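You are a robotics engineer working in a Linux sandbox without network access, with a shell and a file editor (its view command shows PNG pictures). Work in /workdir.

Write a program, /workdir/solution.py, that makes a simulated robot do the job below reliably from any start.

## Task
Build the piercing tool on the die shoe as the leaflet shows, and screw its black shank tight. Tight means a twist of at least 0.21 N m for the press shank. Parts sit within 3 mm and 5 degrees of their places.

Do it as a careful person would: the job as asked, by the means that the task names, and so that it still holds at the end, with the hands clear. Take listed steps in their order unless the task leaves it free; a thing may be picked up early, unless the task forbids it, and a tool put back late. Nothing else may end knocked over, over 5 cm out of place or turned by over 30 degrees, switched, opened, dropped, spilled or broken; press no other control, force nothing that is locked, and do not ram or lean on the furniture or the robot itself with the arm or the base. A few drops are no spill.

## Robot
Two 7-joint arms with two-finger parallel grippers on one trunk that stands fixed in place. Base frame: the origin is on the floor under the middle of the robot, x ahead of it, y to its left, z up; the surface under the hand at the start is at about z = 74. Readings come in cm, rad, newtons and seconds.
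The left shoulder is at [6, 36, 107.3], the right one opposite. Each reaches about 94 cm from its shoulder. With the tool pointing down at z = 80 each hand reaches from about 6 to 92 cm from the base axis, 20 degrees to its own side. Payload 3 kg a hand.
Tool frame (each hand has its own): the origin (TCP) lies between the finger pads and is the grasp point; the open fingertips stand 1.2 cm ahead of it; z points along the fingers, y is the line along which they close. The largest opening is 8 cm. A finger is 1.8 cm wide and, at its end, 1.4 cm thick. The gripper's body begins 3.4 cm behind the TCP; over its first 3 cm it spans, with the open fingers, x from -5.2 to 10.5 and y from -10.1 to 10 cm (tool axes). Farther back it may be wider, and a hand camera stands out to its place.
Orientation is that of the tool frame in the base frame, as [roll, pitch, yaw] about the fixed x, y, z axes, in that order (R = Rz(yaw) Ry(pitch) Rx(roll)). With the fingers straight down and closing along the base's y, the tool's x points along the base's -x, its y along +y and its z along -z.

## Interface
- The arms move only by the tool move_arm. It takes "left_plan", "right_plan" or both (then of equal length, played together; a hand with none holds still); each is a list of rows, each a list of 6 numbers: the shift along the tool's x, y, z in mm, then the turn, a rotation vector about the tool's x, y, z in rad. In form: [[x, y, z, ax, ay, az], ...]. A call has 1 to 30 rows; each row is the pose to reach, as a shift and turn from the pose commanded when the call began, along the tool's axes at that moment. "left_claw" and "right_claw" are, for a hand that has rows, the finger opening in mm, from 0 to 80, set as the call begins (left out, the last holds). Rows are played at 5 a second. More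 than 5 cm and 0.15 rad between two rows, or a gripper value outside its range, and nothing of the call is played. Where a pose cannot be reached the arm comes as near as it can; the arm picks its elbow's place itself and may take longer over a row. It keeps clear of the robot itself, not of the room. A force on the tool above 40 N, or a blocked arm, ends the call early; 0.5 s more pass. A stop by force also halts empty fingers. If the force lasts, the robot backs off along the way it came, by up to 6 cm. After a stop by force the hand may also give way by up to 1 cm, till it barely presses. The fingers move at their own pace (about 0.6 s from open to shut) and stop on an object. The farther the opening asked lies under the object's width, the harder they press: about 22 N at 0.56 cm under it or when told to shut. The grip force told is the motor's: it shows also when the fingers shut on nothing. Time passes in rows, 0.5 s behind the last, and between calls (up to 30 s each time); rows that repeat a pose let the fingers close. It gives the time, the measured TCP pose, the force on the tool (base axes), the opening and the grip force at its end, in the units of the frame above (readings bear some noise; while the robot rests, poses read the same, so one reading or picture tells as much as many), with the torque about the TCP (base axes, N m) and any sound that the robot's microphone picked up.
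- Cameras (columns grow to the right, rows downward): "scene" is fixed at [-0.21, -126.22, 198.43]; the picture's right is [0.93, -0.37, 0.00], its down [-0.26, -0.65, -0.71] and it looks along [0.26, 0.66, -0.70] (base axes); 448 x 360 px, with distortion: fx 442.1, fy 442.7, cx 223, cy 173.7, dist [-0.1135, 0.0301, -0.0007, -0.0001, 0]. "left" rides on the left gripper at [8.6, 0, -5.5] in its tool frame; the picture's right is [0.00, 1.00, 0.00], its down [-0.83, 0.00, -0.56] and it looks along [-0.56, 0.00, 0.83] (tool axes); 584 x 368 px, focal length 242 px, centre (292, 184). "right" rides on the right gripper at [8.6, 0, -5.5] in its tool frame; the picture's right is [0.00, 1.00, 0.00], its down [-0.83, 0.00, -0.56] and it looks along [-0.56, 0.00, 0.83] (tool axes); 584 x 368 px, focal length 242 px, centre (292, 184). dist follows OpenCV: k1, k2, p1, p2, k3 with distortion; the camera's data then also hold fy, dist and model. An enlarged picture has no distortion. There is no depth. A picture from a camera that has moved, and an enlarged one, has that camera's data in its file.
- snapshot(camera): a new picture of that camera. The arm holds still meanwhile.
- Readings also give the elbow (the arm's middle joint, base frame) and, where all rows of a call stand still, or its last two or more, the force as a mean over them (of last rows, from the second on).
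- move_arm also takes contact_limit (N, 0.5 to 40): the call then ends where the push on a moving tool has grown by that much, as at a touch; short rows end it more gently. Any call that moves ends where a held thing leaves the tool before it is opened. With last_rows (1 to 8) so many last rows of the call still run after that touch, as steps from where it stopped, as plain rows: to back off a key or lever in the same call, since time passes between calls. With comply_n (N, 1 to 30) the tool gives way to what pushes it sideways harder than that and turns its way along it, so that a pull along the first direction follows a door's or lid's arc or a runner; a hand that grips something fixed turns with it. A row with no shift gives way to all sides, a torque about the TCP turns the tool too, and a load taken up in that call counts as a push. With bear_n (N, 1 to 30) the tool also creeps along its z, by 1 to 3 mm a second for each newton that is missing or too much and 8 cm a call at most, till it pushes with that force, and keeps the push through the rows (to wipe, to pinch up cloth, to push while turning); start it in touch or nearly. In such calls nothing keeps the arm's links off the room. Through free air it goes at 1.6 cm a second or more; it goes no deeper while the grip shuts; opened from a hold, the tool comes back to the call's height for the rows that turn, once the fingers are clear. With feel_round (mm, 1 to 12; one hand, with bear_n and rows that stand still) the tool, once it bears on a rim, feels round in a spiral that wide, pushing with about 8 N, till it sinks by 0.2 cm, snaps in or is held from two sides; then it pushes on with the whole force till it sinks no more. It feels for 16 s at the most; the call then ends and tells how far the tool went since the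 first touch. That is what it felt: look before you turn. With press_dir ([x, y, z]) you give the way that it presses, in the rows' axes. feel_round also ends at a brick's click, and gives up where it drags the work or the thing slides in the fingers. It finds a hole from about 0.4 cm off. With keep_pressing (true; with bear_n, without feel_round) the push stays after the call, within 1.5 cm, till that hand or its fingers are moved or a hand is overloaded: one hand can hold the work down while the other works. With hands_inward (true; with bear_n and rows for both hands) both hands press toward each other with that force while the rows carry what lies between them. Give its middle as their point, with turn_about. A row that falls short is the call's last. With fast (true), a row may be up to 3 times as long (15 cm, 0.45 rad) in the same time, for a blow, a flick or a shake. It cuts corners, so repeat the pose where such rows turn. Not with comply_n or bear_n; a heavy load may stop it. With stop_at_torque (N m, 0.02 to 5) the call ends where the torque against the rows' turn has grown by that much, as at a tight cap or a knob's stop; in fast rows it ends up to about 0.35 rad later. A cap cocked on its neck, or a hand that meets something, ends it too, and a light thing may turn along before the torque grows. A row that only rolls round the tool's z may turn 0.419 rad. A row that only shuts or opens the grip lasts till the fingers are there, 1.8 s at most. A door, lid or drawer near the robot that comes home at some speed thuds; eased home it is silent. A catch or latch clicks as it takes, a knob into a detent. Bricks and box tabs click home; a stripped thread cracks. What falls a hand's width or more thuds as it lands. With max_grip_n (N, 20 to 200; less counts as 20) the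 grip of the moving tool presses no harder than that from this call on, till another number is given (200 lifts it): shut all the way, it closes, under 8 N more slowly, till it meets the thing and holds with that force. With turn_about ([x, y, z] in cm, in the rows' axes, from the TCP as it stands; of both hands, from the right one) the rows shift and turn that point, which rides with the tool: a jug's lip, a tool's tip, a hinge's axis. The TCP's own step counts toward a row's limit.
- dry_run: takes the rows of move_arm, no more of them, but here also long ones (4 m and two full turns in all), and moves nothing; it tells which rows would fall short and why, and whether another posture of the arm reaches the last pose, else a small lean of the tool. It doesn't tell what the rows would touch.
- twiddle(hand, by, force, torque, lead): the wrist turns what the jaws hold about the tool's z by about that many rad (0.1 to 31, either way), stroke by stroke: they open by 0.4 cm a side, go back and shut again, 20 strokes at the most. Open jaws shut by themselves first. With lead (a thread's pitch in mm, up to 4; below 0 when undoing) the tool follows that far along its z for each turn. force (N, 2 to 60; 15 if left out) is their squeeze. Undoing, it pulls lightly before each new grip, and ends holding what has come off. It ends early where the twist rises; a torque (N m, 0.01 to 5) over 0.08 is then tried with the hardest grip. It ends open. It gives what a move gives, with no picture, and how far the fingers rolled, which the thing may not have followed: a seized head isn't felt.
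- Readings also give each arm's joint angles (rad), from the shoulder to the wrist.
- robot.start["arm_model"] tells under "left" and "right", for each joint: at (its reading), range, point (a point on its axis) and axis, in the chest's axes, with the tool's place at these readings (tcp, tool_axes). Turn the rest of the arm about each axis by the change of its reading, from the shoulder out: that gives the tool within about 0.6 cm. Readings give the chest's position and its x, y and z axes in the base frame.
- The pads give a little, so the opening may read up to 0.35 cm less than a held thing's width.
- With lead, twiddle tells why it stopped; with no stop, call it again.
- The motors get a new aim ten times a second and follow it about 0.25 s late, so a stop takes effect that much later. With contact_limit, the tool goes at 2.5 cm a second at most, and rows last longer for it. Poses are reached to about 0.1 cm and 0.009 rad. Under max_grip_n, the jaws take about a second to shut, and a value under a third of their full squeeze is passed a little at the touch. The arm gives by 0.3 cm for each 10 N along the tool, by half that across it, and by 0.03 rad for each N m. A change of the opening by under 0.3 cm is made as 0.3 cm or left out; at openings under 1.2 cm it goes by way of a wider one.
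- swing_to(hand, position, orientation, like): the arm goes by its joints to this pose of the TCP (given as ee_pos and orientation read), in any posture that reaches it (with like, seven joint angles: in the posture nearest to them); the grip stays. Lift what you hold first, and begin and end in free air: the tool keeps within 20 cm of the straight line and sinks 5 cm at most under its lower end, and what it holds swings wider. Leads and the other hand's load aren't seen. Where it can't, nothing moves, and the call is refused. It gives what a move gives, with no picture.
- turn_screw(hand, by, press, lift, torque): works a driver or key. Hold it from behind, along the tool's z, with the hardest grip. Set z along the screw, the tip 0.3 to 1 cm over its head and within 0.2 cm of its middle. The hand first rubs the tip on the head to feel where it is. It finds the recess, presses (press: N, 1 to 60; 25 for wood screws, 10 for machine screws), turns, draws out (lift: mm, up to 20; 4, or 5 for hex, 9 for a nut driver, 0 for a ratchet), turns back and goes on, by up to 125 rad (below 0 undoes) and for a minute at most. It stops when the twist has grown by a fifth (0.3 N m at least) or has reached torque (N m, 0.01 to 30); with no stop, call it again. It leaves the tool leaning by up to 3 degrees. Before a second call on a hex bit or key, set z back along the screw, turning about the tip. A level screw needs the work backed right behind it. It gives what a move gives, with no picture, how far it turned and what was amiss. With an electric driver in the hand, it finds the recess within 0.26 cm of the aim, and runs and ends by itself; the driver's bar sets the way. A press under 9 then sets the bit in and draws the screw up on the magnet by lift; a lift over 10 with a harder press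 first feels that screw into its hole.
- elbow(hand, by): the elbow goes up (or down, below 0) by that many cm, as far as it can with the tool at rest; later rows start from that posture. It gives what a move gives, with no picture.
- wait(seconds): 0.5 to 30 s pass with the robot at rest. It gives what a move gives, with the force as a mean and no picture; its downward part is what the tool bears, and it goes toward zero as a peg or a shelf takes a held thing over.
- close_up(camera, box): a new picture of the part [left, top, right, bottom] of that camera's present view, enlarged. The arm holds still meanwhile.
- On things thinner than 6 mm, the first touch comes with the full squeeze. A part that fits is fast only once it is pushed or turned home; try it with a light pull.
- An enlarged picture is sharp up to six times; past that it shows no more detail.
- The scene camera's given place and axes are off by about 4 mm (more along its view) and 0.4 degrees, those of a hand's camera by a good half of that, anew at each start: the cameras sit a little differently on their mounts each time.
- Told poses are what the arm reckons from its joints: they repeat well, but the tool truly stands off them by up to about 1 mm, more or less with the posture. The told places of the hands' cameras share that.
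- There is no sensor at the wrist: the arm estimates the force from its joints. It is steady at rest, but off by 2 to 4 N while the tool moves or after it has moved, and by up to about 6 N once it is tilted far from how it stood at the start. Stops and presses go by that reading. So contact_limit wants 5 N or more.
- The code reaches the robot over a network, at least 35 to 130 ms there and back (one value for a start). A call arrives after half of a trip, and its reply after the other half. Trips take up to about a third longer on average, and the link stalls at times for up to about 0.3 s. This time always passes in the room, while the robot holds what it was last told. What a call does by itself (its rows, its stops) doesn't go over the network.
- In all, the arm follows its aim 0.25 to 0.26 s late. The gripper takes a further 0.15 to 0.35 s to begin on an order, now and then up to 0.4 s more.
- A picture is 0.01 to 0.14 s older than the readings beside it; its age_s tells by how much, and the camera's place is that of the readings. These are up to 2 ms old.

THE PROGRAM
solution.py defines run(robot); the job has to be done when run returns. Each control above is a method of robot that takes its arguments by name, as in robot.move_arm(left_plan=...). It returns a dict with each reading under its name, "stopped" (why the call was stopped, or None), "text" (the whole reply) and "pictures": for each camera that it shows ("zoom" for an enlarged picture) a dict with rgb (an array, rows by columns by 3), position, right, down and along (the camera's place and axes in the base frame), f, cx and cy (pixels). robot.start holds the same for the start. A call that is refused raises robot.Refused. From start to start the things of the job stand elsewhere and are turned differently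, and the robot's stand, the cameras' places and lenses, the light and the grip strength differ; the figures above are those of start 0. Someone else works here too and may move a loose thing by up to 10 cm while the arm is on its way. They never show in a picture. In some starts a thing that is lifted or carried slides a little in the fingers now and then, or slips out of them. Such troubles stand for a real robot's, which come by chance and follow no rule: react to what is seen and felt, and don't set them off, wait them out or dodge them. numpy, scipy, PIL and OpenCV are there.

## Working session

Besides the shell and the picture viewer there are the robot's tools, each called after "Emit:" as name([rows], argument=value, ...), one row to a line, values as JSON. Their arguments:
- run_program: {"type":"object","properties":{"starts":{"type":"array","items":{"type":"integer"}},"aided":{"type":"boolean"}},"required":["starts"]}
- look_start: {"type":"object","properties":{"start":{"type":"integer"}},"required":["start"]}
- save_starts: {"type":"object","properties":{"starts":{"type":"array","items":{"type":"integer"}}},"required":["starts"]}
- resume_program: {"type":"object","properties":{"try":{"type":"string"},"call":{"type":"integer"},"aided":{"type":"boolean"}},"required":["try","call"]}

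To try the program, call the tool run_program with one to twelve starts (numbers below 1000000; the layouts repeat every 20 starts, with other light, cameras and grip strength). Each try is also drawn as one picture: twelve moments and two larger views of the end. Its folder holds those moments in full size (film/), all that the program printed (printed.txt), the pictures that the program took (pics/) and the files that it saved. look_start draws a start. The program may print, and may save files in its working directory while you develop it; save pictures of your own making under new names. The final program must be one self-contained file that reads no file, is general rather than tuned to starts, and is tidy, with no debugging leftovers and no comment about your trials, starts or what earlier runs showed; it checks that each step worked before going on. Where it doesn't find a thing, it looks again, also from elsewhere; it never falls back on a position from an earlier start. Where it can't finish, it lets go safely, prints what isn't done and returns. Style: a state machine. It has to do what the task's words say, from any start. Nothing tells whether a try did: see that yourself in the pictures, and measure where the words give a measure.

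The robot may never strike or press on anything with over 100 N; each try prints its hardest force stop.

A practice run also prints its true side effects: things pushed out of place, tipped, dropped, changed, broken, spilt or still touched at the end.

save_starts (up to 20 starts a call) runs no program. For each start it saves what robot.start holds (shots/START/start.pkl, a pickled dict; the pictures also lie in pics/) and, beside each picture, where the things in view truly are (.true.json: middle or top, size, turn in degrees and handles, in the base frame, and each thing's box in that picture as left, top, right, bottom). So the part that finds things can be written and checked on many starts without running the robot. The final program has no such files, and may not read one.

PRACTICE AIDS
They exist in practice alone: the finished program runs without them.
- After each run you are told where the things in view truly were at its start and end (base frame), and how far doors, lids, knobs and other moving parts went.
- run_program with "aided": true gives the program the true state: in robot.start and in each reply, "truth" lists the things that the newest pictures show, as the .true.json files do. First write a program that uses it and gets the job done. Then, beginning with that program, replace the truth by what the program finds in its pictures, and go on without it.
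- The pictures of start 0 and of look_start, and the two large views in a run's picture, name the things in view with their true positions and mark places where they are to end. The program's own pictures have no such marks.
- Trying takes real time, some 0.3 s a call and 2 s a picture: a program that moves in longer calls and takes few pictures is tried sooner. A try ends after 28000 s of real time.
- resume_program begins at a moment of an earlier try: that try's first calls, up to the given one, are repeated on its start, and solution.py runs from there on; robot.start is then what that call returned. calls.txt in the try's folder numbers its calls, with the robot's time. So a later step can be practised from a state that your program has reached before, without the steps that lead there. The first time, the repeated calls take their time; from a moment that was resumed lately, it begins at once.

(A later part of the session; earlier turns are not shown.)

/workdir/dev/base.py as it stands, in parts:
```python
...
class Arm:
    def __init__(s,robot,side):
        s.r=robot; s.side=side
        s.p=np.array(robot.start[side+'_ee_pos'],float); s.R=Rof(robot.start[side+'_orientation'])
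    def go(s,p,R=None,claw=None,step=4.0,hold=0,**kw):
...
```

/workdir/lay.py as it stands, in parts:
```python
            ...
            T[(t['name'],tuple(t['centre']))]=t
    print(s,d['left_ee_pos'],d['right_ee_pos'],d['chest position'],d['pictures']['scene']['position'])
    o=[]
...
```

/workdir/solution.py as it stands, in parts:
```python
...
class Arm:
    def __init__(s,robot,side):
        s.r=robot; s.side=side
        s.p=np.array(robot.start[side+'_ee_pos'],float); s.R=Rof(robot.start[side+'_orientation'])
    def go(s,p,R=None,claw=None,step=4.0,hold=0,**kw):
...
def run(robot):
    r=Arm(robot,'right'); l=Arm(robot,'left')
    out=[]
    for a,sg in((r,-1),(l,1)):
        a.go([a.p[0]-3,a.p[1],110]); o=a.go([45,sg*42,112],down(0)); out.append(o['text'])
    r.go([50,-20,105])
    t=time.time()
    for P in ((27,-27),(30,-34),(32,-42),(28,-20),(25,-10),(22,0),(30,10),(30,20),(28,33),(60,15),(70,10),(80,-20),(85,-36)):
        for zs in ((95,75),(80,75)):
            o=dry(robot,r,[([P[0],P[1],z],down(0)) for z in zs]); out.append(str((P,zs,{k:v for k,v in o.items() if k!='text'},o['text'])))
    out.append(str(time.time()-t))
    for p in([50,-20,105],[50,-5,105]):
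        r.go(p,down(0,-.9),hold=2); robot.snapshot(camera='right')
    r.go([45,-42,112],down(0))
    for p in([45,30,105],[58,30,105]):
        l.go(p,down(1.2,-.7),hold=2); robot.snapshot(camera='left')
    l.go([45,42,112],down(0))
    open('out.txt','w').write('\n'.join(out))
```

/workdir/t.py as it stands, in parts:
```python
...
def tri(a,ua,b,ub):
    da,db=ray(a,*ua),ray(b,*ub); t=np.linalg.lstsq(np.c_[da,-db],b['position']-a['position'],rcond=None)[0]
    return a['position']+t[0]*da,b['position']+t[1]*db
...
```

```bash
cd /workdir; mkdir -p src; cat > src/a_geometry.py <<'E'
"""Builds the piercing tool on the die shoe, in the leaflet's order, and screws its shank tight.

Parts are found and measured with the hand cameras, by fitting their edges to the pictures.
Lengths are in cm and angles in rad. A pose is a 4 x 4 matrix in the base frame unless named
otherwise; a part's own frame has its origin in the middle of its underside, z up, x lengthwise.
"""
from dataclasses import dataclass

import cv2
import numpy as np
from scipy.ndimage import maximum_filter
from scipy.optimize import least_squares
from scipy.spatial.transform import Rotation

# ------------------------------------------------------------------------------------ geometry

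X, Y, Z = np.eye(3)
FINGERS_DOWN = np.diag([-1.0, 1.0, -1.0])
inverse = np.linalg.inv
norm = np.linalg.norm


def make_pose(position=(0, 0, 0), rotation=np.eye(3)):
    pose = np.eye(4)
    pose[:3, :3], pose[:3, 3] = rotation, position
    return pose


def turn(yaw=0.0, pitch=0.0, roll=0.0):
    return Rotation.from_euler("ZYX", [yaw, pitch, roll]).as_matrix()


def spin(yaw):
    return make_pose(rotation=turn(yaw))


def nudge(step):
    """The pose of a shift step[:3] and a rotation vector step[3:]."""
    return make_pose(step[:3], Rotation.from_rotvec(step[3:6]).as_matrix())


def shifted(pose, shift):
    return make_pose(pose[:3, 3] + shift, pose[:3, :3])


def raised_to(pose, height):
    return shifted(pose, (height - pose[2, 3]) * Z)


def apply(pose, points):
    return points @ pose[:3, :3].T + pose[:3, 3]


def wrap(angle):
    return (angle + np.pi) % (2 * np.pi) - np.pi


def heading(vector):
    return np.arctan2(vector[1], vector[0])


def tool_pose(position, yaw=0.0, pitch=0.0, roll=0.0):
    """Fingers down; a pitch above 0 leans the hand so that its camera rises."""
    return make_pose(position, turn(yaw, pitch, roll) @ FINGERS_DOWN)


def tool_angles(pose):
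    return Rotation.from_matrix(pose[:3, :3] @ FINGERS_DOWN).as_euler("ZYX")


def lattice(*axes):
    return np.stack(np.meshgrid(*axes, indexing="ij"), -1).reshape(-1, len(axes))


def box_distance(points, low, high):
    gap = np.maximum(np.asarray(low) - points, points - np.asarray(high))
    return norm(np.maximum(gap, 0), axis=-1) + np.minimum(gap.max(-1), 0)


def box_skin(low, high, spacing):
    points = lattice(*[np.linspace(a, b, int(np.ceil((b - a) / spacing)) + 1) for a, b in zip(low, high)])
    return points[box_distance(points, low, high) > -1e-6]


# -------------------------------------------------------------------------------------- shapes


class Shape:
    """A slab (length, width, height) and turned bodies, less turned holes.

    Bodies and holes are (x, profile): their place along the part and a rising list of (z, radius).
    """

    CORNER = 0.6

    def __init__(self, slab=None, bodies=(), holes=()):
        self.slab = slab
        self.bodies = [(x, np.array(profile)) for x, profile in bodies]
        self.holes = [(x, np.array(profile)) for x, profile in holes]
        self.barrels = [(x, r0, z0, z1) for x, profile in self.bodies
                        for (z0, r0), (z1, r1) in zip(profile, profile[1:]) if r0 == r1]
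        edges = [self.circle(x, z, radius) for x, profile in self.bodies + self.holes for z, radius in profile]
        if slab:
            for along, across, half, other in ((X, Y, slab[0] / 2, slab[1] / 2), (Y, X, slab[1] / 2, slab[0] / 2)):
                for side in (-other * across, other * across):
                    for z in (0, slab[2]):
                        reach = (half - self.CORNER) * along
                        edges.append(self.line(side + z * Z - reach, side + z * Z + reach, int(4 * half) + 6))
        self.creases = np.concatenate(edges, axis=1)
        self.height = self.creases[0, :, 2].max()

    @staticmethod
    def circle(x, z, radius):
        angle = np.linspace(0, 2 * np.pi, int(16 + 26 * radius), endpoint=False)
        out = np.outer(np.cos(angle), X) + np.outer(np.sin(angle), Y)
        return np.stack([x * X + z * Z + radius * out, np.cross(Z, out)])

    @staticmethod
    def line(start, end, count):
        return np.stack([np.linspace(start, end, count), np.tile((end - start) / norm(end - start), (count, 1))])

    def edges(self, eye):
        """Points and directions of the creases, and of the outlines as seen from the eye."""
        edges = [self.creases]
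        for x, radius, z0, z1 in self.barrels:
            sight = eye[:2] - (x, 0)
            for side in (-1, 1):
                angle = heading(sight) + side * np.arccos(radius / max(radius, norm(sight)))
                foot = np.array([x + radius * np.cos(angle), radius * np.sin(angle), 0])
                edges.append(self.line(foot + (z0 + 0.1) * Z, foot + (z1 - 0.1) * Z, int(6 + 4 * (z1 - z0))))
        return np.concatenate(edges, axis=1)

    def contains(self, points, skin=0.012):
        x, y, z = np.moveaxis(points, -1, 0)
        inside = np.zeros(x.shape, bool)
        if self.slab:
            length, width, height = self.slab
            inside |= (abs(x) < length / 2 - skin) & (abs(y) < width / 2 - skin) & (z > skin) & (z < height - skin)
        for turned, grow in ((self.bodies, -skin), (self.holes, skin)):
            for x0, profile in turned:
                within = np.hypot(x - x0, y) < np.interp(z, *profile.T) + grow
                within &= (z > profile[0, 0] - grow) & (z < profile[-1, 0] + grow)
                inside = inside | within if grow < 0 else inside & ~within
        return inside

    def distance(self, points):
        """How far points are from the shape, its holes taken as filled."""
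        gaps = []
        if self.slab:
            length, width, height = self.slab
            gaps.append(box_distance(points, (-length / 2, -width / 2, 0), (length / 2, width / 2, height)))
        for x, radius, z0, z1 in self.barrels:
            flat = np.stack([np.hypot(points[..., 0] - x, points[..., 1]), points[..., 2]], -1)
            gaps.append(box_distance(flat, (-radius, z0 - 0.15), (radius, z1 + 0.15)))
        return np.min(gaps, axis=0)


def rod(radius, height, chamfer):
    return [(0, radius - chamfer), (chamfer, radius), (height - chamfer, radius), (height, radius - chamfer)]


def bore(radius, height, chamfer=0.15):
    return [(0, radius + chamfer), (chamfer, radius), (height - chamfer, radius), (height, radius + chamfer)]


def ring(radius, height, chamfer, bore_radius, bore_chamfer):
    return Shape(bodies=[(0, rod(radius, height, chamfer))], holes=[(0, bore(bore_radius, height, bore_chamfer))])


def plate(width, height, inner, inner_radius, bodies=()):
    holes = [(x, bore(0.826, height)) for x in PILLAR_X] + [(x, bore(inner_radius, height)) for x in inner]
    return Shape((17.6, width, height), bodies, holes)


@dataclass(frozen=True, eq=False)
class Kind:
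    """A sort of part. Heights are those of its underside, over the underside of the shoe."""

    name: str
    shape: Shape
    width: float = 0.0      # between the fingers
    grip: float = 0.0       # height of the TCP over the part's underside
    seats: tuple = ()       # places along the shoe
    seat: float = 0.0       # height when it is home
    entry: float = 0.0      # height at which it first meets its hole or pillar
    release: float = 0.0    # how far above home the hand has to let it go, to stay off the pillars

    @property
    def round(self):
        return self.shape.slab is None


PILLAR_X, PUNCH_X = (-7.0, 7.0), (-2.8, 2.8)
SHOE = Kind("die shoe", Shape((21.0, 10.0, 2.8), holes=(
    [(x, [(0.6, 0.812), (2.65, 0.812), (2.8, 0.965)]) for x in PILLAR_X]
    + [(x, [(0.3, 0.59), (1.599, 0.59), (1.6, 1.218), (2.65, 1.218), (2.8, 1.37)]) for x in PUNCH_X])))
BLOCK = Kind("pillar block", Shape((19.0, 6.4, 3.4)))
LEAFLET = Kind("leaflet", Shape((42.0, 30.6, 8.0)))
BUTTON = Kind("die button", ring(1.2, 2.4, 0.13, 0.52, 0.05), 2.4, 2.65, PUNCH_X, 1.6, 2.8)
PILLAR = Kind("guide pillar", Shape(bodies=[(0, rod(0.8, 12.4, 0.2))]), 1.6, 11.4, PILLAR_X, 0.6, 2.8)
COLLAR = Kind("bronze collar", ring(1.3, 1.6, 0.06, 0.82, 0.1), 2.6, 1.7, PILLAR_X, 2.8, 13.0, 5.4)
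STRIPPER = Kind("yellow stripper plate", plate(4.0, 1.0, PUNCH_X, 0.568), 4.0, 1.4, (0,), 4.4, 13.0, 1.4)
SPRING = Kind("red spring", ring(1.6, 3.0, 0.15, 0.845, 0.12), 3.2, 2.9, PILLAR_X, 5.4, 13.0, 1.6)
HOLDER = Kind("punch plate", plate(4.4, 1.4, PUNCH_X, 0.513, [(0, [(1.4, 0.5), (5.05, 0.5), (5.2, 0.35)])]),
              4.4, 1.95, (0,), 8.4, 13.0)
PUNCH = Kind("piercing punch", Shape(bodies=[(0, [(0, 0.45), (0.05, 0.5), (5.249, 0.5), (5.25, 0.9), (6.22, 0.9),
                                                 (6.3, 0.82)])]), 1.8, 6.6, PUNCH_X, 4.55, 9.8)
TOP = Kind("blue top plate", plate(4.4, 1.2, (0,), 0.547), 4.4, 1.45, (0,), 10.85, 13.6)
SHANK = Kind("press shank", Shape(bodies=[(0, [(0, 1.4), (1.7, 1.4), (1.701, 1.245), (3.85, 1.245), (4.0, 1.1)])],
                                  holes=[(0, [(0, 0.65), (0.15, 0.5), (2.5, 0.5)])]), 2.5, 3.4, (0,), 12.05, 13.6)
LEAFLET_ORDER = (BUTTON, PILLAR, COLLAR, STRIPPER, SPRING, HOLDER, PUNCH, TOP, SHANK)


@dataclass(eq=False)
class Thing:
    kind: Kind
    pose: np.ndarray
    built_in: bool = False

    @property
    def middle(self):
        return apply(self.pose, self.kind.shape.height / 2 * Z)

    @property
    def lying(self):
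        return self.pose[2, 2] < 0.7

    def contains(self, points):
        return self.kind.shape.contains(apply(inverse(self.pose), points))

    def distance(self, points):
        return self.kind.shape.distance(apply(inverse(self.pose), points))


# The gripper as boxes in the tool frame: body, side block, camera, its bracket, wrist.
GRIPPER_BOXES = (((-2.1, -10.1, -11.0), (2.1, 10.1, -3.4)), ((-5.2, -1.7, -8.3), (-2.1, 1.7, -4.5)),
                 ((8.6, -1.3, -8.4), (9.8, 1.3, -5.0)), ((7.4, -1.3, -8.0), (11.0, 1.3, -6.3)),
                 ((2.1, -0.6, -9.7), (7.4, 0.6, -7.4)), ((-5.0, -5.0, -22.0), (5.0, 5.0, -11.3)))
GRIPPER_SKIN = np.concatenate([box_skin(low, high, 0.9) for low, high in GRIPPER_BOXES[:-1]]
                              + [box_skin(*GRIPPER_BOXES[-1], 3.0)])
FINGERTIP = 1.2


def finger_boxes(opening):
    half = opening / 2
    boxes = []
    for inner, outer, wide, back, front in ((0, 1.4, 0.9, -0.7, FINGERTIP), (0.8, 2.0, 1.05, -1.7, -0.7),
                                            (1.1, 2.65, 1.05, -3.4, -1.7)):
        boxes.append(((-wide, half + inner, back), (wide, half + outer, front)))
        boxes.append(((-wide, -half - outer, back), (wide, -half - inner, front)))
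    return boxes


def gripper_skin(opening):
    return np.concatenate([GRIPPER_SKIN] + [box_skin(low, high, 0.7) for low, high in finger_boxes(opening)])


E
cat > src/b_vision.py <<'E'
# -------------------------------------------------------------------------------------- vision


class View:
    """A picture with the pose of its camera, and the pose and opening of the hand that took it."""

    def __init__(self, picture, camera, tool, opening):
        self.rgb, self.focal = picture["rgb"], picture["f"]
        self.centre = np.array([picture["cx"], picture["cy"]]) - 0.5
        self.camera, self.tool, self.opening = camera, tool, opening
        self.cache = {}

    @property
    def eye(self):
        return self.camera[:3, 3]

    def project(self, points):
        local = (points - self.eye) @ self.camera[:3, :3]
        return self.centre + self.focal * local[..., :2] / np.maximum(local[..., 2:], 0.1)

    def covers(self, pixels, border=3):
        return ((pixels >= border) & (pixels <= np.array(self.rgb.shape[1::-1]) - 1 - border)).all(-1)

    def scale(self, point):
        """Pixels to the cm at that point."""
        return self.focal / max((point - self.eye) @ self.camera[:3, 2], 1.0)

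    def gradient(self, blur):
        if blur not in self.cache:
            image = cv2.GaussianBlur(np.log(self.rgb.astype(np.float32) + 25), (0, 0), blur)
            self.cache[blur] = [cv2.Sobel(image, -1, dx, 1 - dx, scale=blur / 8) for dx in (1, 0)]
        return self.cache[blur]

    def edge_field(self, blur):
        """The direction of the edge at each pixel, at twice its angle; length 1 for a clear edge."""
        if ("field", blur) not in self.cache:
            gx, gy = self.gradient(blur)
            xx, yy, xy = (gx * gx).mean(2), (gy * gy).mean(2), (gx * gy).mean(2)
            self.cache["field", blur] = np.dstack([xx - yy, 2 * xy]) / (xx + yy + 0.02 ** 2)[..., None]
        return self.cache["field", blur]

    def normals(self, points, directions):
        pixels = self.project(points)
        along = self.project(points + 0.01 * directions) - pixels
        along /= norm(along, axis=-1, keepdims=True) + 1e-9
        return pixels, np.stack([-along[..., 1], along[..., 0]], -1)

    def sight_lines(self, points):
        """Points along the way from each of these points to the camera."""
        way = self.eye - points
        way /= norm(way, axis=1, keepdims=True)
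        steps = np.concatenate([np.geomspace(0.04, 1.5, 14), np.arange(2.0, 14.0, 0.5)])
        return points[:, None] + way[:, None] * steps[:, None]

    def open_to_view(self, points, others=()):
        """Which of these points lie in the picture, behind neither the fingers nor other things."""
        in_tool = inverse(self.tool)
        eye = apply(in_tool, self.eye)
        way = apply(in_tool, points) - eye + 1e-9
        seen = self.covers(self.project(points))
        for low, high in finger_boxes(self.opening):
            ends = (np.array([low, high])[:, None] + np.array([-0.08, 0.08])[:, None, None] - eye) / way
            enter, leave = ends.min(0).max(1), ends.max(0).min(1)
            seen &= (enter > leave) | (enter > 1)
        for other in others:
            if seen.any() and other.distance(points[seen]).min() < 12:
                seen[seen] = ~other.contains(self.sight_lines(points[seen])).any(1)
        return seen

    def visible_edges(self, thing, others=()):
        """The edges of a thing that this view shows, in the thing's own frame."""
        edges = thing.kind.shape.edges(apply(inverse(thing.pose), self.eye))
        return edges[:, self.open_to_view(apply(thing.pose, edges[0]), [thing, *others])]

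    def agreement(self, pose, edges, shifts, blur):
        """For each shift of the pose, how well the picture's edges run along these, summed."""
        points = apply(pose, edges[0])
        nx, ny = self.normals(points, edges[1] @ pose[:3, :3].T)[1].T
        pixels = self.project(points + shifts[:, None]).astype(np.float32)
        field = cv2.remap(self.edge_field(blur), pixels, None, cv2.INTER_LINEAR)
        return field[..., 0] @ (nx * nx - ny * ny) + field[..., 1] @ (2 * nx * ny)

    def match(self, pose, edges, reach):
        """The picture's edge next to each of these, within reach pixels: its place, normal and weight."""
        pixels, normals = self.normals(apply(pose, edges[0]), edges[1] @ pose[:3, :3].T)
        offsets = np.arange(-reach, reach + 0.1, 0.25)
        probes = (pixels[:, None] + offsets[:, None] * normals[:, None]).astype(np.float32)
        gx, gy = (cv2.remap(part, probes, None, cv2.INTER_CUBIC) for part in self.gradient(1.0))
        slope = norm(gx * normals[:, None, :1] + gy * normals[:, None, 1:], axis=2) / np.sqrt(3)
        inner = slope[:, 1:-1]
        merit = inner / (inner + 0.02) * np.exp(-(offsets[1:-1] / reach) ** 2)
        merit *= (inner > slope[:, :-2]) & (inner >= slope[:, 2:])
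        best = merit.argmax(1)
        strength = inner[np.arange(len(best)), best]
        weight = (merit.max(1) > 0) * strength / np.hypot(strength, 0.025)
        return pixels + offsets[best + 1, None] * normals, normals, weight


def edge_errors(view, pose, edges, found):
    """Distances in pixels between projected edges and their matches; large ones count less."""
    pixels, normals, weight = found
    error = ((view.project(apply(pose, edges[0])) - pixels) * normals).sum(1)
    return weight * error / (1 + (error / 0.8) ** 2) ** 0.3


class Sighting:
    """Fits the pose of one thing to some views of it."""

    MIN_EDGES = 25

    def __init__(self, thing, views, others=()):
        self.kind, self.pose = thing.kind, thing.pose
        self.views, self.others = views, others
        self.renew()

    def renew(self):
        shown = [(view, view.visible_edges(Thing(self.kind, self.pose), self.others)) for view in self.views]
        self.shown = [(view, edges) for view, edges in shown if edges.shape[1] >= self.MIN_EDGES]

    def scores(self, pose, shifts, step):
        """Mean edge agreement, at most 1, for each shift; step is the finest detail that counts."""
        total = np.zeros(len(shifts))
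        for view, edges in self.shown:
            blur = max(1.0, round(1.2 * step * view.scale(pose[:3, 3])) / 2)
            total += view.agreement(pose, edges, shifts, blur)
        return total / max(1, sum(edges.shape[1] for _, edges in self.shown))

    @property
    def score(self):
        return self.scores(self.pose, np.zeros((1, 3)), 0.03)[0]

    def search(self, directions, reach, axis=Z, swing=0.0):
        """Tries shifts up to reach along the directions and turns up to swing, ever more finely."""
        step = min(reach / 6, 0.12)
        size = max(1.0, norm(self.kind.shape.creases[0, :, :2], axis=1).max(), self.kind.shape.height / 2)
        while True:
            count = int(np.ceil(reach / step))
            shifts = lattice(*[np.arange(-count, count + 1) * step] * len(directions)) @ np.array(directions)
            turns = int(np.ceil(swing * size / step / 1.5))
            middle = Thing(self.kind, self.pose).middle
            poses = [make_pose(middle) @ nudge(np.r_[0, 0, 0, angle * axis]) @ make_pose(-middle) @ self.pose
                     for angle in np.linspace(-swing, swing, 2 * turns + 1)]
            scores = np.array([self.scores(pose, shifts, step) for pose in poses])
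            which, where = np.unravel_index(scores.argmax(), scores.shape)
            self.pose = shifted(poses[which], shifts[where])
            self.renew()
            if step < 0.035:
                return self
            reach, swing, step = 1.5 * step, min(swing, 2 * step / size), step / 2.5

    def refine(self, spread, frame=None):
        """Least squares; spread holds how far each shift and turn along the frame's axes may go."""
        frame = make_pose(self.pose[:3, 3]) if frame is None else frame
        start, spread = inverse(frame) @ self.pose, np.array(spread)
        step = np.zeros(6)
        for reach in (4, 2.5, 2) if self.shown else ():
            found = [view.match(self.pose, edges, reach) for view, edges in self.shown]

            def errors(trial):
                pose = frame @ nudge(trial * spread) @ start
                return np.concatenate([edge_errors(view, pose, edges, matches)
                                       for (view, edges), matches in zip(self.shown, found)] + [2 * trial])

            step = least_squares(errors, step, max_nfev=10).x
            self.pose = frame @ nudge(step * spread) @ start
        return self


E
cat > src/d_hand.py <<'E'
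# --------------------------------------------------------------------------------------- hands


def told_camera(picture):
    axes = np.column_stack([picture["right"], picture["down"], picture["along"]])
    return make_pose(picture["position"], Rotation.from_matrix(axes).as_matrix())


class Hand:
    """One arm with its gripper and camera."""

    ROW_SHIFT, ROW_TURN, MOST_ROWS = 4.2, 0.13, 30

    def __init__(self, robot, side):
        self.robot, self.side = robot, side
        self.sign = 1 if side == "left" else -1
        self.reading = robot.start
        model = robot.start["arm_model"][side]
        self.shoulder = np.add(robot.start["chest position"], model["point"][0])
        self.wrist_middle = -np.sign(np.dot(model["axis"][6], model["tool_axes"][2])) * np.mean(model["range"][6])
        self.whole_view = robot.start["pictures"][side]
        self.mount = inverse(self.pose) @ told_camera(self.whole_view)   # told camera in the tool frame
        self.offset = np.zeros(3)                                        # told camera's error, base frame
        self.lens = np.eye(4)                                            # true camera in the told one's frame
        self.shoe = None                                                 # the shoe's pose as this arm sees it

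    def read(self, name):
        return self.reading[f"{self.side}_{name}"]

    @property
    def pose(self):
        return make_pose(self.read("ee_pos"), Rotation.from_euler("xyz", self.read("orientation")).as_matrix())

    @property
    def opening(self):
        return self.read("opening")

    def easy_yaw(self, position):
        """The yaw that leaves the wrist in the middle of its range."""
        return heading(position - self.shoulder) + self.wrist_middle

    def strain(self, pose):
        """How awkward a pose is for this arm: 0 for an easy one, about 1 near its limits."""
        wrist = apply(pose, -21.0 * Z)
        span = norm((wrist - self.shoulder)[:2])
        twist = abs(wrap(tool_angles(pose)[0] - self.easy_yaw(wrist)))
        return (max(0, 36 - span) / 9) ** 2 + (max(0, span - 64) / 14) ** 2 + (max(0, twist - 1.6) / 1.0) ** 2

    def coordinates(self, pose):
        """Position and angles, with the yaw counted so that the wrist stays within its range."""
        yaw, pitch, roll = tool_angles(pose)
        easy = self.easy_yaw(apply(pose, -21.0 * Z))
        return np.r_[pose[:3, 3], easy + wrap(yaw - easy), pitch, roll]

    def between(self, poses, shift=ROW_SHIFT, angle=ROW_TURN):
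        """Evenly spaced poses from the present one through all of these."""
        path, start = [], self.coordinates(self.pose)
        for pose in poses:
            end = self.coordinates(pose)
            if abs(wrap(end[3] - start[3])) < 0.1:
                end[3] = start[3] + wrap(end[3] - start[3])
            count = int(np.ceil(max(norm((end - start)[:3]) / shift, norm((end - start)[3:]) / angle, 1e-6)))
            path += [tool_pose(point[:3], *point[3:]) for point in np.linspace(start, end, count + 1)[1:]]
            start = end
        return path

    def rows(self, path):
        steps = [inverse(self.pose) @ pose for pose in path]
        return [np.r_[10 * step[:3, 3], Rotation.from_matrix(step[:3, :3]).as_rotvec()].tolist() for step in steps]

    def command(self, rows, **options):
        self.reading = self.robot.move_arm(**{f"{self.side}_plan": rows}, **options)
        return not self.reading["stopped"]

    def reaches(self, poses):
        path = self.between(poses, 12.0, 0.6)
        if len(path) > self.MOST_ROWS:
            path = self.between(poses, 30.0, 1.2)
        return "every row is in reach" in self.robot.dry_run(**{f"{self.side}_plan": self.rows(path)})["text"]

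    def move(self, *poses, shift=ROW_SHIFT, settle=0, **options):
        """Goes through the poses; False if the robot stopped on the way."""
        path = self.between(poses, shift)
        path += [path[-1]] * settle
        for first in range(0, len(path), self.MOST_ROWS - 8):
            if not self.command(self.rows(path[first:first + self.MOST_ROWS - 8]), **options):
                return False
        return True

    def set_fingers(self, opening):
        self.command([[0.0] * 6], **{f"{self.side}_claw": float(np.clip(10 * opening, 0, 80))})

    def view_of(self, picture):
        told = shifted(told_camera(picture), -self.offset)
        return View(picture, told @ self.lens, told @ inverse(self.mount), self.opening)

    def picture(self, box):
        return self.robot.close_up(camera=self.side, box=[float(side) for side in box])["pictures"]["zoom"]

    def box_round(self, points, margin):
        """The part of the camera's present view that shows these points with a margin round them."""
        view = View(self.whole_view, self.pose @ self.mount @ self.lens, self.pose, self.opening)
        pixels = view.project((np.reshape(points, (-1, 1, 3)) + margin * np.r_[np.eye(3), -np.eye(3)]).reshape(-1, 3))
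        whole = np.array(view.rgb.shape[1::-1], float)
        low, high = np.clip(pixels.min(0), 0, whole), np.clip(pixels.max(0), 0, whole)
        size = whole * np.clip(((high - low) / whole).max(), 1 / 6, 1)
        corner = np.clip((low + high - size) / 2, 0, whole - size)
        return np.r_[corner, corner + size]

    def look(self, points, margin):
        return self.view_of(self.picture(self.box_round(points, margin)))

    def calibrate(self, shots, shoe, others):
        """Finds the camera's true place on the hand, and the shoe's, from (picture, tool pose) pairs."""
        told = [told_camera(picture) for picture, _ in shots]
        tools = [tool for _, tool in shots]
        tilt = Rotation.from_matrix([(inverse(t) @ c)[:3, :3] for t, c in zip(tools, told)]).mean().as_matrix()
        system = np.concatenate([np.c_[camera[:3, :3] @ tilt.T, np.eye(3)] for camera in told])
        gaps = np.concatenate([(camera - tool)[:3, 3] for camera, tool in zip(told, tools)])
        place, self.offset = np.linalg.lstsq(system, gaps, rcond=None)[0].reshape(2, 3)
        self.mount, self.lens = make_pose(place, tilt), np.eye(4)

        seen = []
        for picture, _ in shots:
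            view = self.view_of(picture)
            sighting = Sighting(Thing(SHOE, shoe), [view], others).search([X, Y], 1.0, Z, 0.02)
            sighting.search([X, Y, Z], 0.5).refine([0.2, 0.2, 0.3, 0.01, 0.01, 0.01])
            if sighting.score > 0.3:
                edges = sighting.shown[0][1]
                seen.append((view, edges, view.match(sighting.pose, edges, 2)))
        if len(seen) < 0.7 * len(shots):
            return False
        spread = np.array([0.2] * 3 + [0.004] * 3 + [1.0] * 3 + [0.001, 0.001, 0.03])

        def errors(trial):
            step = trial * spread
            return np.concatenate([
                edge_errors(view, view.camera @ inverse(nudge(step[:6])) @ inverse(view.camera)
                            @ shoe @ nudge(step[6:]), edges, found) for view, edges, found in seen] + [6 * trial])

        step = least_squares(errors, np.zeros(12)).x * spread
        self.lens, self.shoe = nudge(step[:6]), shoe @ nudge(step[6:])
        return True


E
```

```text
(no output)
```

```bash
cd /workdir; python3 - <<'E'
s=open('src/a_geometry.py').read()
s=s.replace("    release: float = 0.0    # how far above home the hand has to let it go, to stay off the pillars\n","")
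s=s.replace("2.8, 13.0, 5.4)","2.8, 13.0)").replace("4.4, 13.0, 1.4)","4.4, 13.0)").replace("5.4, 13.0, 1.6)","5.4, 13.0)")
open('src/a_geometry.py','w').write(s)
E
cat > src/e_job.py <<'E'
# ------------------------------------------------------------------------------------- the job

TABLE = 74.0
TALLEST = 13.6      # the finished tool, over the table
SPARE = 1.2         # how much wider than a part the fingers open


class Unfinished(Exception):
    """The job cannot go on."""


class Job:
    """A state machine: each state is a method that returns the next one."""

    def __init__(self, robot):
        self.robot = robot
        self.hands = [Hand(robot, "left"), Hand(robot, "right")]
        self.hand = None        # the hand at work; the other one is parked
        self.things = []
        self.steps = [(kind, x) for kind in LEAFLET_ORDER for x in kind.seats]
        self.part = None        # the thing being worked on
        self.grip = None        # its pose in the tool frame, while it is held
        self.grasp = None       # the tool's pose in the part's frame, as planned
        self.spin = 0.0         # the turn about its own axis with which it goes in

    def run(self):
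        state = self.survey
        while state:
            state = state()

    # ---- room to move

    def all_of(self, kind):
        return [thing for thing in self.things if thing.kind is kind]

    def besides(self, *things):
        return [thing for thing in self.things if thing not in things]

    @property
    def shoe(self):
        return self.all_of(SHOE)[0]

    @staticmethod
    def gaps(points, things):
        middle = points.mean(0)
        extent = norm(points - middle, axis=1).max()
        return np.array([thing.distance(points).min() for thing in things if thing.distance(middle) < extent + 3] + [3])

    def crowding(self, pose, opening, things, least=0.2):
        """0 where the gripper has ample room, more as it has less, infinite where it would touch."""
        skin = apply(pose, gripper_skin(opening))
        gaps = self.gaps(skin, things)
        if gaps.min() < least or skin[:, 2].min() < TABLE + 0.1:
            return np.inf
        return (np.maximum(0, 1 - gaps / 2.5) ** 3).sum() * 3

    def travel_height(self, pose):
        lowest = apply(pose, GRIPPER_SKIN)[:, 2].min()
        lowest = min(lowest, pose[2, 3] - FINGERTIP)
        if self.grip is not None:
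            lowest = min(lowest, apply(pose @ self.grip, self.part.kind.shape.creases[0])[:, 2].min())
        return TABLE + TALLEST + 2.5 + pose[2, 3] - lowest

    def route(self, hand, goal):
        """Up, across over everything and clear of the leaflet, then down to the goal."""
        here = hand.pose
        height = max(self.travel_height(here), self.travel_height(goal))
        up, over = raised_to(here, max(height, here[2, 3])), raised_to(goal, max(height, goal[2, 3]))
        route = [up, over, goal]
        for _ in range(4):
            skin = np.concatenate([apply(pose, GRIPPER_SKIN[::3]) for pose in hand.between(route[:-1])[:-1] or [up]])
            if all(leaflet.distance(skin).min() > 1.0 for leaflet in self.all_of(LEAFLET)):
                break
            up, over = shifted(route[-3], 3 * Z - 3 * X), shifted(route[-2], 3 * Z - 3 * X)
            route = [raised_to(here, max(height, here[2, 3])), up, over, goal]
        return route

    def travel(self, goal, **options):
        return self.hand.move(*self.route(self.hand, goal), **options)

    def park(self, hand):
        rest = tool_pose(hand.shoulder + (32, hand.sign * 26, 2))
        hand.move(raised_to(hand.pose, max(hand.pose[2, 3], 102)), rest)

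    def use(self, hand):
        if self.hand not in (None, hand):
            self.park(self.hand)
        self.hand = hand

    # ---- looking

    def survey(self):
        for hand in self.hands:
            self.park(hand)
        self.find_things()
        return self.calibrate

    def calibrate(self):
        shoe = self.shoe.pose
        for hand in sorted(self.hands, key=lambda hand: hand is not self.hand):
            self.use(hand)
            shots = []
            for yaw, pitch, height in ((-1.4, 0, 17), (0, 0, 10), (0, 0.55, 18), (1.4, 0, 17), (0, -0.2, 17)):
                self.travel(tool_pose(shoe[:3, 3] + height * Z, yaw, pitch), settle=3)
                for side in (-1, 1):
                    holes = apply(shoe, np.array([(side * 2.8, 0, 2.8), (side * 7, 0, 2.8)]))
                    shots.append((hand.picture(hand.box_round(holes, 2.0)), hand.pose))
            if not hand.calibrate(shots, shoe, self.besides(self.shoe)):
                raise Unfinished("the die shoe could not be measured")
            shoe = self.shoe.pose = hand.shoe
        return self.next_step

    def look_at(self, thing):
        """Close views of a thing from where the hand is."""
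        shape = thing.kind.shape
        if thing.kind.round:
            return [self.hand.look(apply(thing.pose, shape.creases[0]), 1.2)]
        points = shape.creases[0]
        return [self.hand.look(apply(thing.pose, points[side * points[:, 0] > -1]), 0.8) for side in (-1, 1)]

    def measure(self, thing, reach):
        """Looks closely at a loose thing and updates its pose; False if it is not there."""
        sighting = Sighting(thing, self.look_at(thing), self.besides(thing))
        turns = thing.lying or not thing.kind.round
        sighting.search([X, Y], reach, Z, turns * reach / (2 if thing.lying else 9))
        lean = 0.02 if thing.kind is PILLAR else 0.002
        sighting.refine([0.3, 0.3, 0.03, lean, lean, 0.05 * turns])
        if sighting.score < 0.3:
            return False
        thing.pose = sighting.pose
        return True

    def measure_grip(self):
        """Looks at how the part sits between the fingers; False if it is not there."""
        kind = self.part.kind
        view = self.hand.look(apply(self.hand.pose @ self.grip, kind.shape.creases[0]), 0.8)
        across, closing, along = view.tool[:3, :3].T
        sighting = Sighting(Thing(kind, view.tool @ self.grip), [view])
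        sighting.search([across, along], 0.8, closing, 0.1)
        sighting.refine([0.2, 0.03, 0.2, 0.005, 0.05, 0.005], view.tool)
        if sighting.score < 0.25:
            return False
        self.grip = inverse(view.tool) @ sighting.pose
        return True

    # ---- picking

    def grasps(self, part):
        """Tool poses that take a part from above."""
        kind = part.kind
        if kind.round:
            return [part.pose @ tool_pose(kind.grip * Z, yaw) for yaw in np.arange(24) * np.pi / 12]
        return [part.pose @ tool_pose((-0.7 * np.cos(yaw) * (kind is STRIPPER) * -1, 0, kind.grip), yaw)
                for yaw in (0, np.pi)]

    def tilted_grasps(self, part):
        """Tool poses that take a lying part such that a quarter turn of the hand stands it up."""
        point = apply(part.pose, 3.0 * Z) + 0.25 * Z
        yaw = heading(part.pose[:3, 2])
        return [tool_pose(point, yaw + np.pi, -0.56), tool_pose(point, yaw, 0.88)]

    def next_step(self):
        if not self.steps:
            return self.finish
        kind = self.steps[0][0]
        loose = [thing for thing in self.all_of(kind) if not thing.built_in]
        self.part = min(loose, key=lambda thing: -thing.pose[1, 3] * (self.hand.sign))
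        return self.approach

    def choose_grasp(self):
        part = self.part
        options = []
        for pose in self.tilted_grasps(part) if part.lying else self.grasps(part):
            crowding = self.crowding(pose, part.kind.width + SPARE, self.besides(part))
            for hand in self.hands:
                twist = abs(wrap(tool_angles(pose)[0]))
                options.append((crowding + hand.strain(pose) + 0.1 * twist + 0.25 * (hand is not self.hand), hand, pose))
        for cost, hand, pose in sorted(options, key=lambda option: option[0])[:10]:
            if cost < np.inf and hand.reaches(self.route(hand, pose)):
                return hand, pose
        raise Unfinished(f"no way to take the {part.kind.name}")

    def approach(self):
        part = self.part
        hand, pose = self.choose_grasp()
        self.use(hand)
        self.grasp = inverse(part.pose) @ pose
        hand.set_fingers(part.kind.width + SPARE)
        self.travel(raised_to(pose, max(self.travel_height(pose), pose[2, 3] + 7)), settle=1)
        if not self.measure(part, 1.0):
            raise Unfinished("lost")
        return self.take

    def take(self):
        hand, part = self.hand, self.part
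        hand.move(shifted(part.pose @ self.grasp, 4.5 * Z), settle=1)
        if not self.measure(part, 0.4):
            raise Unfinished("lost")
        pose = part.pose @ self.grasp
        pose = tool_pose(pose[:3, 3], *tool_angles(pose)[:2] * (1, part.lying))
        hand.move(shifted(pose, 3 * Z))
        if not hand.move(pose, shift=0.5, contact_limit=12):
            raise Unfinished("bump")
        hand.set_fingers(0)
        if not -0.6 < hand.opening - part.kind.width < 0.4:
            raise Unfinished("empty")
        self.grip = inverse(hand.pose) @ part.pose
        self.grip[1, 3] = 0
        if not hand.move(shifted(hand.pose, 3.5 * Z), shift=0.8):
            raise Unfinished("lift")
        return self.stand_up if part.lying else self.carry

    # ---- putting

    def seat_pose(self, hand=None):
        kind, x = self.steps[0]
        return (hand or self.hand).shoe @ make_pose((x, 0, kind.seat))

    def lowest_clear(self, home):
        """The tool pose over home that is as low as the things round it allow."""
        skin = gripper_skin(self.part.kind.width + 0.7)
        for lift in np.arange(-0.2, 9, 0.1):
            pose = shifted(home, lift * Z)
            if self.gaps(apply(pose, skin), self.besides(self.part)).min() > 0.22:
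                break
        return pose

    def carry(self):
        hand, kind = self.hand, self.part.kind
        options = []
        for angle in np.arange(24) * np.pi / 12 if kind.round else (0, np.pi):
            pose = self.lowest_clear(self.seat_pose() @ spin(angle) @ inverse(self.grip))
            cost = self.crowding(pose, kind.width + 0.7, self.besides(self.part)) + hand.strain(pose)
            options.append((cost + pose[2, 3] + 0.3 * abs(wrap(tool_angles(pose)[0])), angle))
        self.spin = min(options)[1]
        home = self.seat_pose() @ spin(self.spin) @ inverse(self.grip)
        if not self.travel(shifted(home, (kind.entry - kind.seat + 2.0) * Z), settle=1):
            raise Unfinished("carry")
        return self.insert

    def insert(self):
        hand, kind = self.hand, self.part.kind
        if not self.measure_grip():
            raise Unfinished("grip")
        home = self.seat_pose() @ spin(self.spin) @ inverse(self.grip)
        entry = shifted(home, (kind.entry - kind.seat) * Z)
        hand.move(shifted(entry, 1.1 * Z))
        hand.move(shifted(entry, 0.4 * Z))
        if kind is SHANK:
            return self.screw
        end = self.lowest_clear(home)
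        hand.move(end, shift=0.35, contact_limit=14)
        if hand.pose[2, 3] > end[2, 3] + 0.45:
            raise Unfinished("blocked")
        self.let_go()
        self.part.pose = self.seat_pose()
        return self.check

    def let_go(self):
        self.hand.set_fingers(self.part.kind.width + 0.7)
        self.grip = None
        self.hand.move(raised_to(self.hand.pose, self.travel_height(self.hand.pose) + 1), shift=2.5, settle=1)

    def check(self):
        part = self.part
        sighting = Sighting(part, self.look_at(part), self.besides(part)).search([Z], 2.0)
        sighting.refine([0.03, 0.03, 0.2, 0.01, 0.01, 0.005 * (not part.kind.round)])
        part.built_in = True
        self.steps.pop(0)
        return self.next_step

    def stand_up(self):
        hand, part = self.hand, self.part
        hand.move(raised_to(hand.pose, self.travel_height(hand.pose)), settle=1)
        self.measure_grip()
        options = []
        for spot in self.shoe.pose[:3, 3] + lattice(np.arange(-12, 13, 4), np.arange(-36, 37, 4), [0]):
            if self.gaps(spot[None] + Z, self.besides(part)).min() < 3 or norm(spot - self.shoe.pose[:3, 3]) < 22:
                continue
            for angle in np.arange(12) * np.pi / 6:
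                pose = make_pose(spot, turn(angle)) @ inverse(self.grip)
                options.append((hand.strain(pose) + 0.01 * norm(spot - part.middle), pose))
        for cost, pose in sorted(options, key=lambda option: option[0]):
            if self.crowding(pose, part.kind.width + SPARE, self.besides(part), 1.5) < 1 and hand.reaches(self.route(hand, pose)):
                break
        self.travel(shifted(pose, 1.5 * Z))
        hand.move(shifted(pose, -0.2 * Z), shift=0.25, contact_limit=8)
        part.pose = pose @ self.grip
        self.let_go()
        return self.approach

    def screw(self):
        hand = self.hand
        hand.move(shifted(hand.pose, -1.0 * Z), shift=0.15, contact_limit=7)
        for _ in range(4):
            hand.reading = self.robot.twiddle(hand=hand.side, by=31, force=22, torque=0.3, lead=1.5)
        self.let_go()
        self.steps.pop(0)
        return self.next_step

    def finish(self):
        self.park(self.hand)


def run(robot):
    Job(robot).run()
E
cat > dev/hooks.py <<'E'


# ======================================================================= dev hooks
import pickle, time, traceback, sys
np.set_printoptions(precision=2, suppress=True, linewidth=200)
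_LOG = open('log.txt', 'w')
_SIGHT = []
def log(*a):
    print(*a, file=_LOG, flush=True)
def _fmt(T):
    return f"{T[:3,3]} rv{Rotation.from_matrix(T[:3,:3]).as_rotvec()*100}"
class Spy:
    def __init__(s, robot):
        s.r = robot; s.start = robot.start; s.Refused = robot.Refused; s.n = 0; s.truth = robot.start.get('truth'); s.t = 0
    def __getattr__(s, name):
        f = getattr(s.r, name)
        def call(**k):
            o = f(**k); s.n += 1
            if o.get('truth'): s.truth = o['truth']
            s.t = o.get('time', s.t)
            side = k.get('hand') or ('left' if 'left_plan' in k else 'right')
            opts = {a: b for a, b in k.items() if not a.endswith('_plan')}
            if name == 'dry_run':
                if 'every row' not in o['text']: log(f'    #{s.n} dry {side}', o['text'][:150])
            elif name in ('close_up', 'snapshot'):
                for p in o['pictures'].values(): p['n'] = s.n
            else:
                extra = [l for l in o['text'].split('\n') if not l.startswith(('time', 'left_', 'right_', 'chest', 'left joints', 'right joints'))]
                T = make_pose(o[side + '_ee_pos'], Rotation.from_euler('xyz', o[side + '_orientation']).as_matrix())
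                log(f"    #{s.n} {o['time']:.0f}s {name if name!='move_arm' else ''} {side[0]} {opts or ''} p{T[:3,3]} a{tool_angles(T)*(1,100,100)} F{np.array(o[side+'_ft_force'])} o{o[side+'_opening']} g{o[side+'_gripper_force']} el{o[side+'_elbow'][2]:.0f}", *extra)
            return o
        return call
_refine = Sighting.refine
def refine(self, spread, frame=None):
    before = self.__dict__.get('first')
    out = _refine(self, spread, frame)
    if sys._getframe(1).f_code.co_name not in ('calibrate',):
        d = self.pose[:3, 3] - self.first[:3, 3]
        rv = Rotation.from_matrix(self.pose[:3, :3] @ self.first[:3, :3].T).as_rotvec()
        log(f"  SEE {sys._getframe(1).f_code.co_name} {self.kind.name} sc {self.score:.2f} n {[e.shape[1] for _, e in self.shown]} at {self.pose[:3,3]} d {d} r {rv*100}")
        for k, (v, e) in enumerate(self.shown[:2]):
            im = v.rgb[:, :, ::-1].copy()
            for u in v.project(apply(self.pose, e[0])): cv2.circle(im, tuple(np.round(u * 16).astype(int)), 14, (0, 255, 0), -1, cv2.LINE_AA, 4)
            cv2.putText(im, f"{JOB.robot.n} {sys._getframe(1).f_code.co_name} {self.score:.2f}", (3, 18), 0, .6, (255, 255, 0), 2)
            cv2.imwrite(f'fit_{JOB.robot.n:04d}_{k}.jpg', im)
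    return out
Sighting.refine = refine
_sinit = Sighting.__init__
def sinit(self, thing, *a, **k):
    self.first = thing.pose; _sinit(self, thing, *a, **k)
Sighting.__init__ = sinit
_cal = Hand.calibrate
def cal(self, *a):
    ok = _cal(self, *a); log('CAL', self.side, ok, 'mount', self.mount[:3, 3], 'off', self.offset, 'lens', _fmt(self.lens), 'shoe', _fmt(self.shoe) if ok else None); return ok
Hand.calibrate = cal
_mg = Job.measure_grip
def mg(self, *a):
    g = self.grip.copy(); ok = _mg(self, *a)
    if ok: log('  GRIP', self.grip[:3, 3], 'was', g[:3, 3], 'turn', Rotation.from_matrix(self.grip[:3, :3] @ g[:3, :3].T).as_rotvec() * 100)
    return ok
Job.measure_grip = mg
_view_of = Hand.view_of
VIEWS = []
def view_of(self, picture):
    v = _view_of(self, picture); VIEWS.append((picture.get('n'), self.side, v.camera, v.tool, v.opening, v.focal, v.centre)); return v
Hand.view_of = view_of
NAMES = {'guide pillar': PILLAR, 'die button': BUTTON, 'bronze pillar collar': COLLAR, 'red rubber spring': SPRING, 'piercing punch': PUNCH, 'yellow stripper plate': STRIPPER,
         'punch plate': HOLDER, 'blue top plate': TOP, 'press shank': SHANK, 'die shoe': SHOE, 'pillar block': BLOCK, 'leaflet': LEAFLET}
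def true_thing(t):
    k = NAMES[t['name']]; yaw = np.radians(t['yaw'])
    if k is LEAFLET:
        R = turn(yaw, 0, np.radians(60)); foot = np.array([t['centre'][0], t['centre'][1], 74]) - turn(yaw) @ (0, 9.65, 0)
        return Thing(k, make_pose(foot + R @ (0, 15.3, -8), R))
    R = turn(yaw, np.radians(t['tilt']))
    return Thing(k, make_pose(np.array(t['centre']) - R[:, 2] * k.shape.height / 2, R))
def run(robot):
    global JOB
    JOB = job = Job(Spy(robot))
    t0 = time.time()
    state = job.survey
    try:
        while state:
            log(f'STATE {state.__name__} {job.part.kind.name if job.part else ""} #{job.robot.n} real {time.time()-t0:.0f}')
            state = state()
    except Exception as e:
        log(traceback.format_exc()); print('FAILED', repr(e))
    pickle.dump(VIEWS, open('views.pkl', 'wb'))
E
cat > dev/aid.py <<'E'
def find_things(self):
    seen = {}
    def note():
        tr = self.robot.truth
        for t in (tr['things'] if isinstance(tr, dict) else tr):
            if t['name'] in NAMES: seen.setdefault((t['name'], round(t['centre'][0]), round(t['centre'][1])), t)
    note()
    for hand in self.hands:
        self.use(hand)
        for x, y in ((36, 36), (56, 36), (56, 12), (36, 12)):
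            R = tool_pose((0, 0, 0), 0, 0.42)
            hand.move(make_pose(np.array([x, hand.sign * y, 114]) - R[:3, :3] @ hand.mount[:3, 3], R[:3, :3]), settle=1)
            hand.view_of(hand.picture([110, 20, 474, 250])); note()
    self.things = [true_thing(t) for t in seen.values()]
    log('THINGS', [(t.kind.name, t.pose[:3, 3]) for t in self.things])
Job.find_things = find_things
E
cat > mk.sh <<'E'
#!/bin/bash
# usage: mk.sh [extra dev files]; "mk.sh final" builds without hooks
cd /workdir
cat src/[a-z]_*.py > solution.py
if [ "$1" != final ]; then cat dev/hooks.py "$@" >> solution.py; fi
python3 -m py_compile solution.py && wc -l solution.py
E
chmod +x mk.sh; ./mk.sh dev/aid.py
```

```text
978 solution.py
```

Emit:
run_program(starts=[5], aided=true)

```text
start 5: the program ran to its end; ended at 98 s after 65 calls; force stops 0; side effects: die button0 is still touched; picture: runs/008_start5/film.png
truly, at the start (base frame, cm): guide pillar middle [62.8, 30.0, 80.8], turned -92.0 degrees; die button middle [60.5, 40.5, 75.2], turned 143.0 degrees; bronze pillar collar middle [77.1, 27.3, 74.8], turned 156.0 degrees; red rubber spring middle [44.2, 38.2, 75.5], turned 172.0 degrees; piercing punch middle [36.6, 22.0, 77.1], turned -61.0 degrees; guide pillar middle [62.6, 25.2, 80.8], turned -92.0 degrees; die button middle [43.2, -2.8, 75.2], turned -5.0 degrees; bronze pillar collar middle [53.9, 17.7, 74.8], turned -162.0 degrees; red rubber spring middle [53.1, 10.7, 75.5], turned 78.0 degrees; piercing punch middle [47.7, 13.1, 77.1], turned -164.0 degrees; yellow stripper plate middle [38.6, -28.9, 74.5], turned 74.0 degrees; punch plate middle [48.2, -29.8, 76.6], turned -98.0 degrees; blue top plate middle [63.0, -29.2, 74.6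], turned 131.0 degrees; press shank middle [42.2, -12.8, 75.4], turned -143.0 degrees; pillar block middle [62.5, 22.8, 75.7], turned -92.0 degrees; leaflet middle [85.1, -11.8, 87.3], turned -82.0 degrees
truly, at the end (base frame, cm): guide pillar middle [62.8, 30.0, 80.8], turned -92.0 degrees; die button middle [52.0, -2.2, 77.3], turned 165.0 degrees; bronze pillar collar middle [77.1, 27.3, 74.8], turned 156.0 degrees; red rubber spring middle [44.2, 38.2, 75.5], turned 172.0 degrees; guide pillar middle [62.6, 25.2, 80.8], turned -92.0 degrees; die button middle [43.2, -2.8, 75.2], turned -5.0 degrees; bronze pillar collar middle [53.9, 17.7, 74.8], turned -162.0 degrees; red rubber spring middle [53.1, 10.7, 75.5], turned 78.0 degrees; piercing punch middle [47.7, 13.1, 77.1], turned -164.0 degrees; yellow stripper plate middle [38.6, -28.9, 74.5], turned 74.0 degrees; punch plate middle [48.2, -29.8, 76.6], turned -98.0 degrees; blue top plate middle [63.0, -29.2, 74.6], turned 131.0 degrees; press shank middle [42.2, -12.8, 75.4], turned -143.0 degrees; die shoe middle [52.0, -5.0, 75.4], turned -90.0 degrees; pillar block middle [62.5, 22.8, 75.7], turned -92.0 degrees; leaflet middle [85.1, -11.8, 87.3], turned -82.0 degrees
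FAILED Unfinished('blocked')
```

```bash
cd /workdir; d=$(ls -d runs/*_start* | tail -1); echo $d; grep -v THINGS $d/log.txt | sed -n '/STATE next_step/,$p;/CAL/p' | cut -c1-210 | head -90
```

```text
runs/008_start5
CAL right True mount [ 8.56 -0.01 -5.45] off [ 0.1  -0.01 -0.09] lens [-0.06 -0.06  0.25] rv[ 0.32 -0.19  0.06] shoe [51.99 -4.98 73.99] rv[   0.01    0.02 -157.21]
CAL left True mount [ 8.56 -0.01 -5.45] off [ 0.09 -0.06  0.03] lens [ 0.16 -0.28 -0.03] rv[0.   0.12 0.24] shoe [52.1  -4.96 74.05] rv[   0.03    0.04 -157.42]
STATE next_step  #50 real 62
STATE approach die button #50 real 62
    #52 79s  l {'left_claw': 36.0} p[52.   -4.97 90.98] a[ -0.   -19.7    0.16] F[-0.8 -0.2  0.4] o3.58 g0.1 el134
    #53 83s  l  p[60.59 40.38 91.34] a[-0.38 -0.1   0.16] F[-0.9  1.   0.8] o3.58 g0.1 el136
  SEE measure die button sc 0.78 n [205] at [60.57 40.54 74.  ] d [0.07 0.04 0.  ] r [ 0.05 -0.03  0.  ]
STATE take die button #54 real 67
    #55 85s  l  p[60.53 40.57 81.1 ] a[-0.39 -0.2   0.16] F[0.1 1.6 0.4] o3.58 g0.2 el132
  SEE measure die button sc 0.83 n [201] at [60.56 40.49 74.01] d [-0.01 -0.05  0.01] r [ 0.07 -0.01 -0.  ]
    #57 86s  l  p[60.54 40.46 79.66] a[-0.39  0.5  -0.06] F[0.1 1.5 1.4] o3.58 g0.0 el131
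    #58 88s  l {'contact_limit': 12} p[60.56 40.42 76.67] a[-0.39 -0.3   0.16] F[0.  0.9 2. ] o3.58 g0.1 el130
    #59 89s  l {'left_claw': 0.0} p[60.55 40.47 76.68] a[-0.39 -0.3   0.16] F[-0.3  0.8  1.3] o2.28 g36.2 el130
    #60 90s  l  p[60.56 40.49 80.18] a[-0.39 -0.2   0.16] F[-0.1  1.2 -0.7] o2.28 g36.0 el132
STATE carry die button #60 real 75
    #61 95s  l  p[52.28 -2.21 81.68] a[-0.    0.   -0.56] F[1.1 0.1 0.8] o2.28 g35.9 el130
STATE insert die button #61 real 81
  SEE measure_grip die button sc 0.86 n [151] at [52.25 -2.23 79.02] d [ 0.01 -0.03  0.02] r [ 0.06 -0.15 -0.01]
  GRIP [-0.   -0.03  2.65] was [0.01 0.   2.67] turn [-0.06 -0.15  0.01]
    #63 96s  l  p[52.07 -2.05 80.6 ] a[-0.   -0.2   0.36] F[ 0.  -0.4  0.9] o2.28 g35.6 el130
    #64 96s  l  p[52.17 -2.19 79.94] a[-0.   -0.2   0.36] F[ 0.6 -0.1  0.9] o2.28 g36.0 el129
    #65 98s  l {'contact_limit': 14} p[52.14 -2.18 78.81] a[-0.   -0.3  -0.66] F[-0.4  1.6 12.9] o2.28 g35.9 el129
Traceback (most recent call last):
  File "solution.py", line 959, in run
    state = state()
  File "solution.py", line 823, in insert
    raise Unfinished("blocked")
<run_path>.Unfinished: blocked
```

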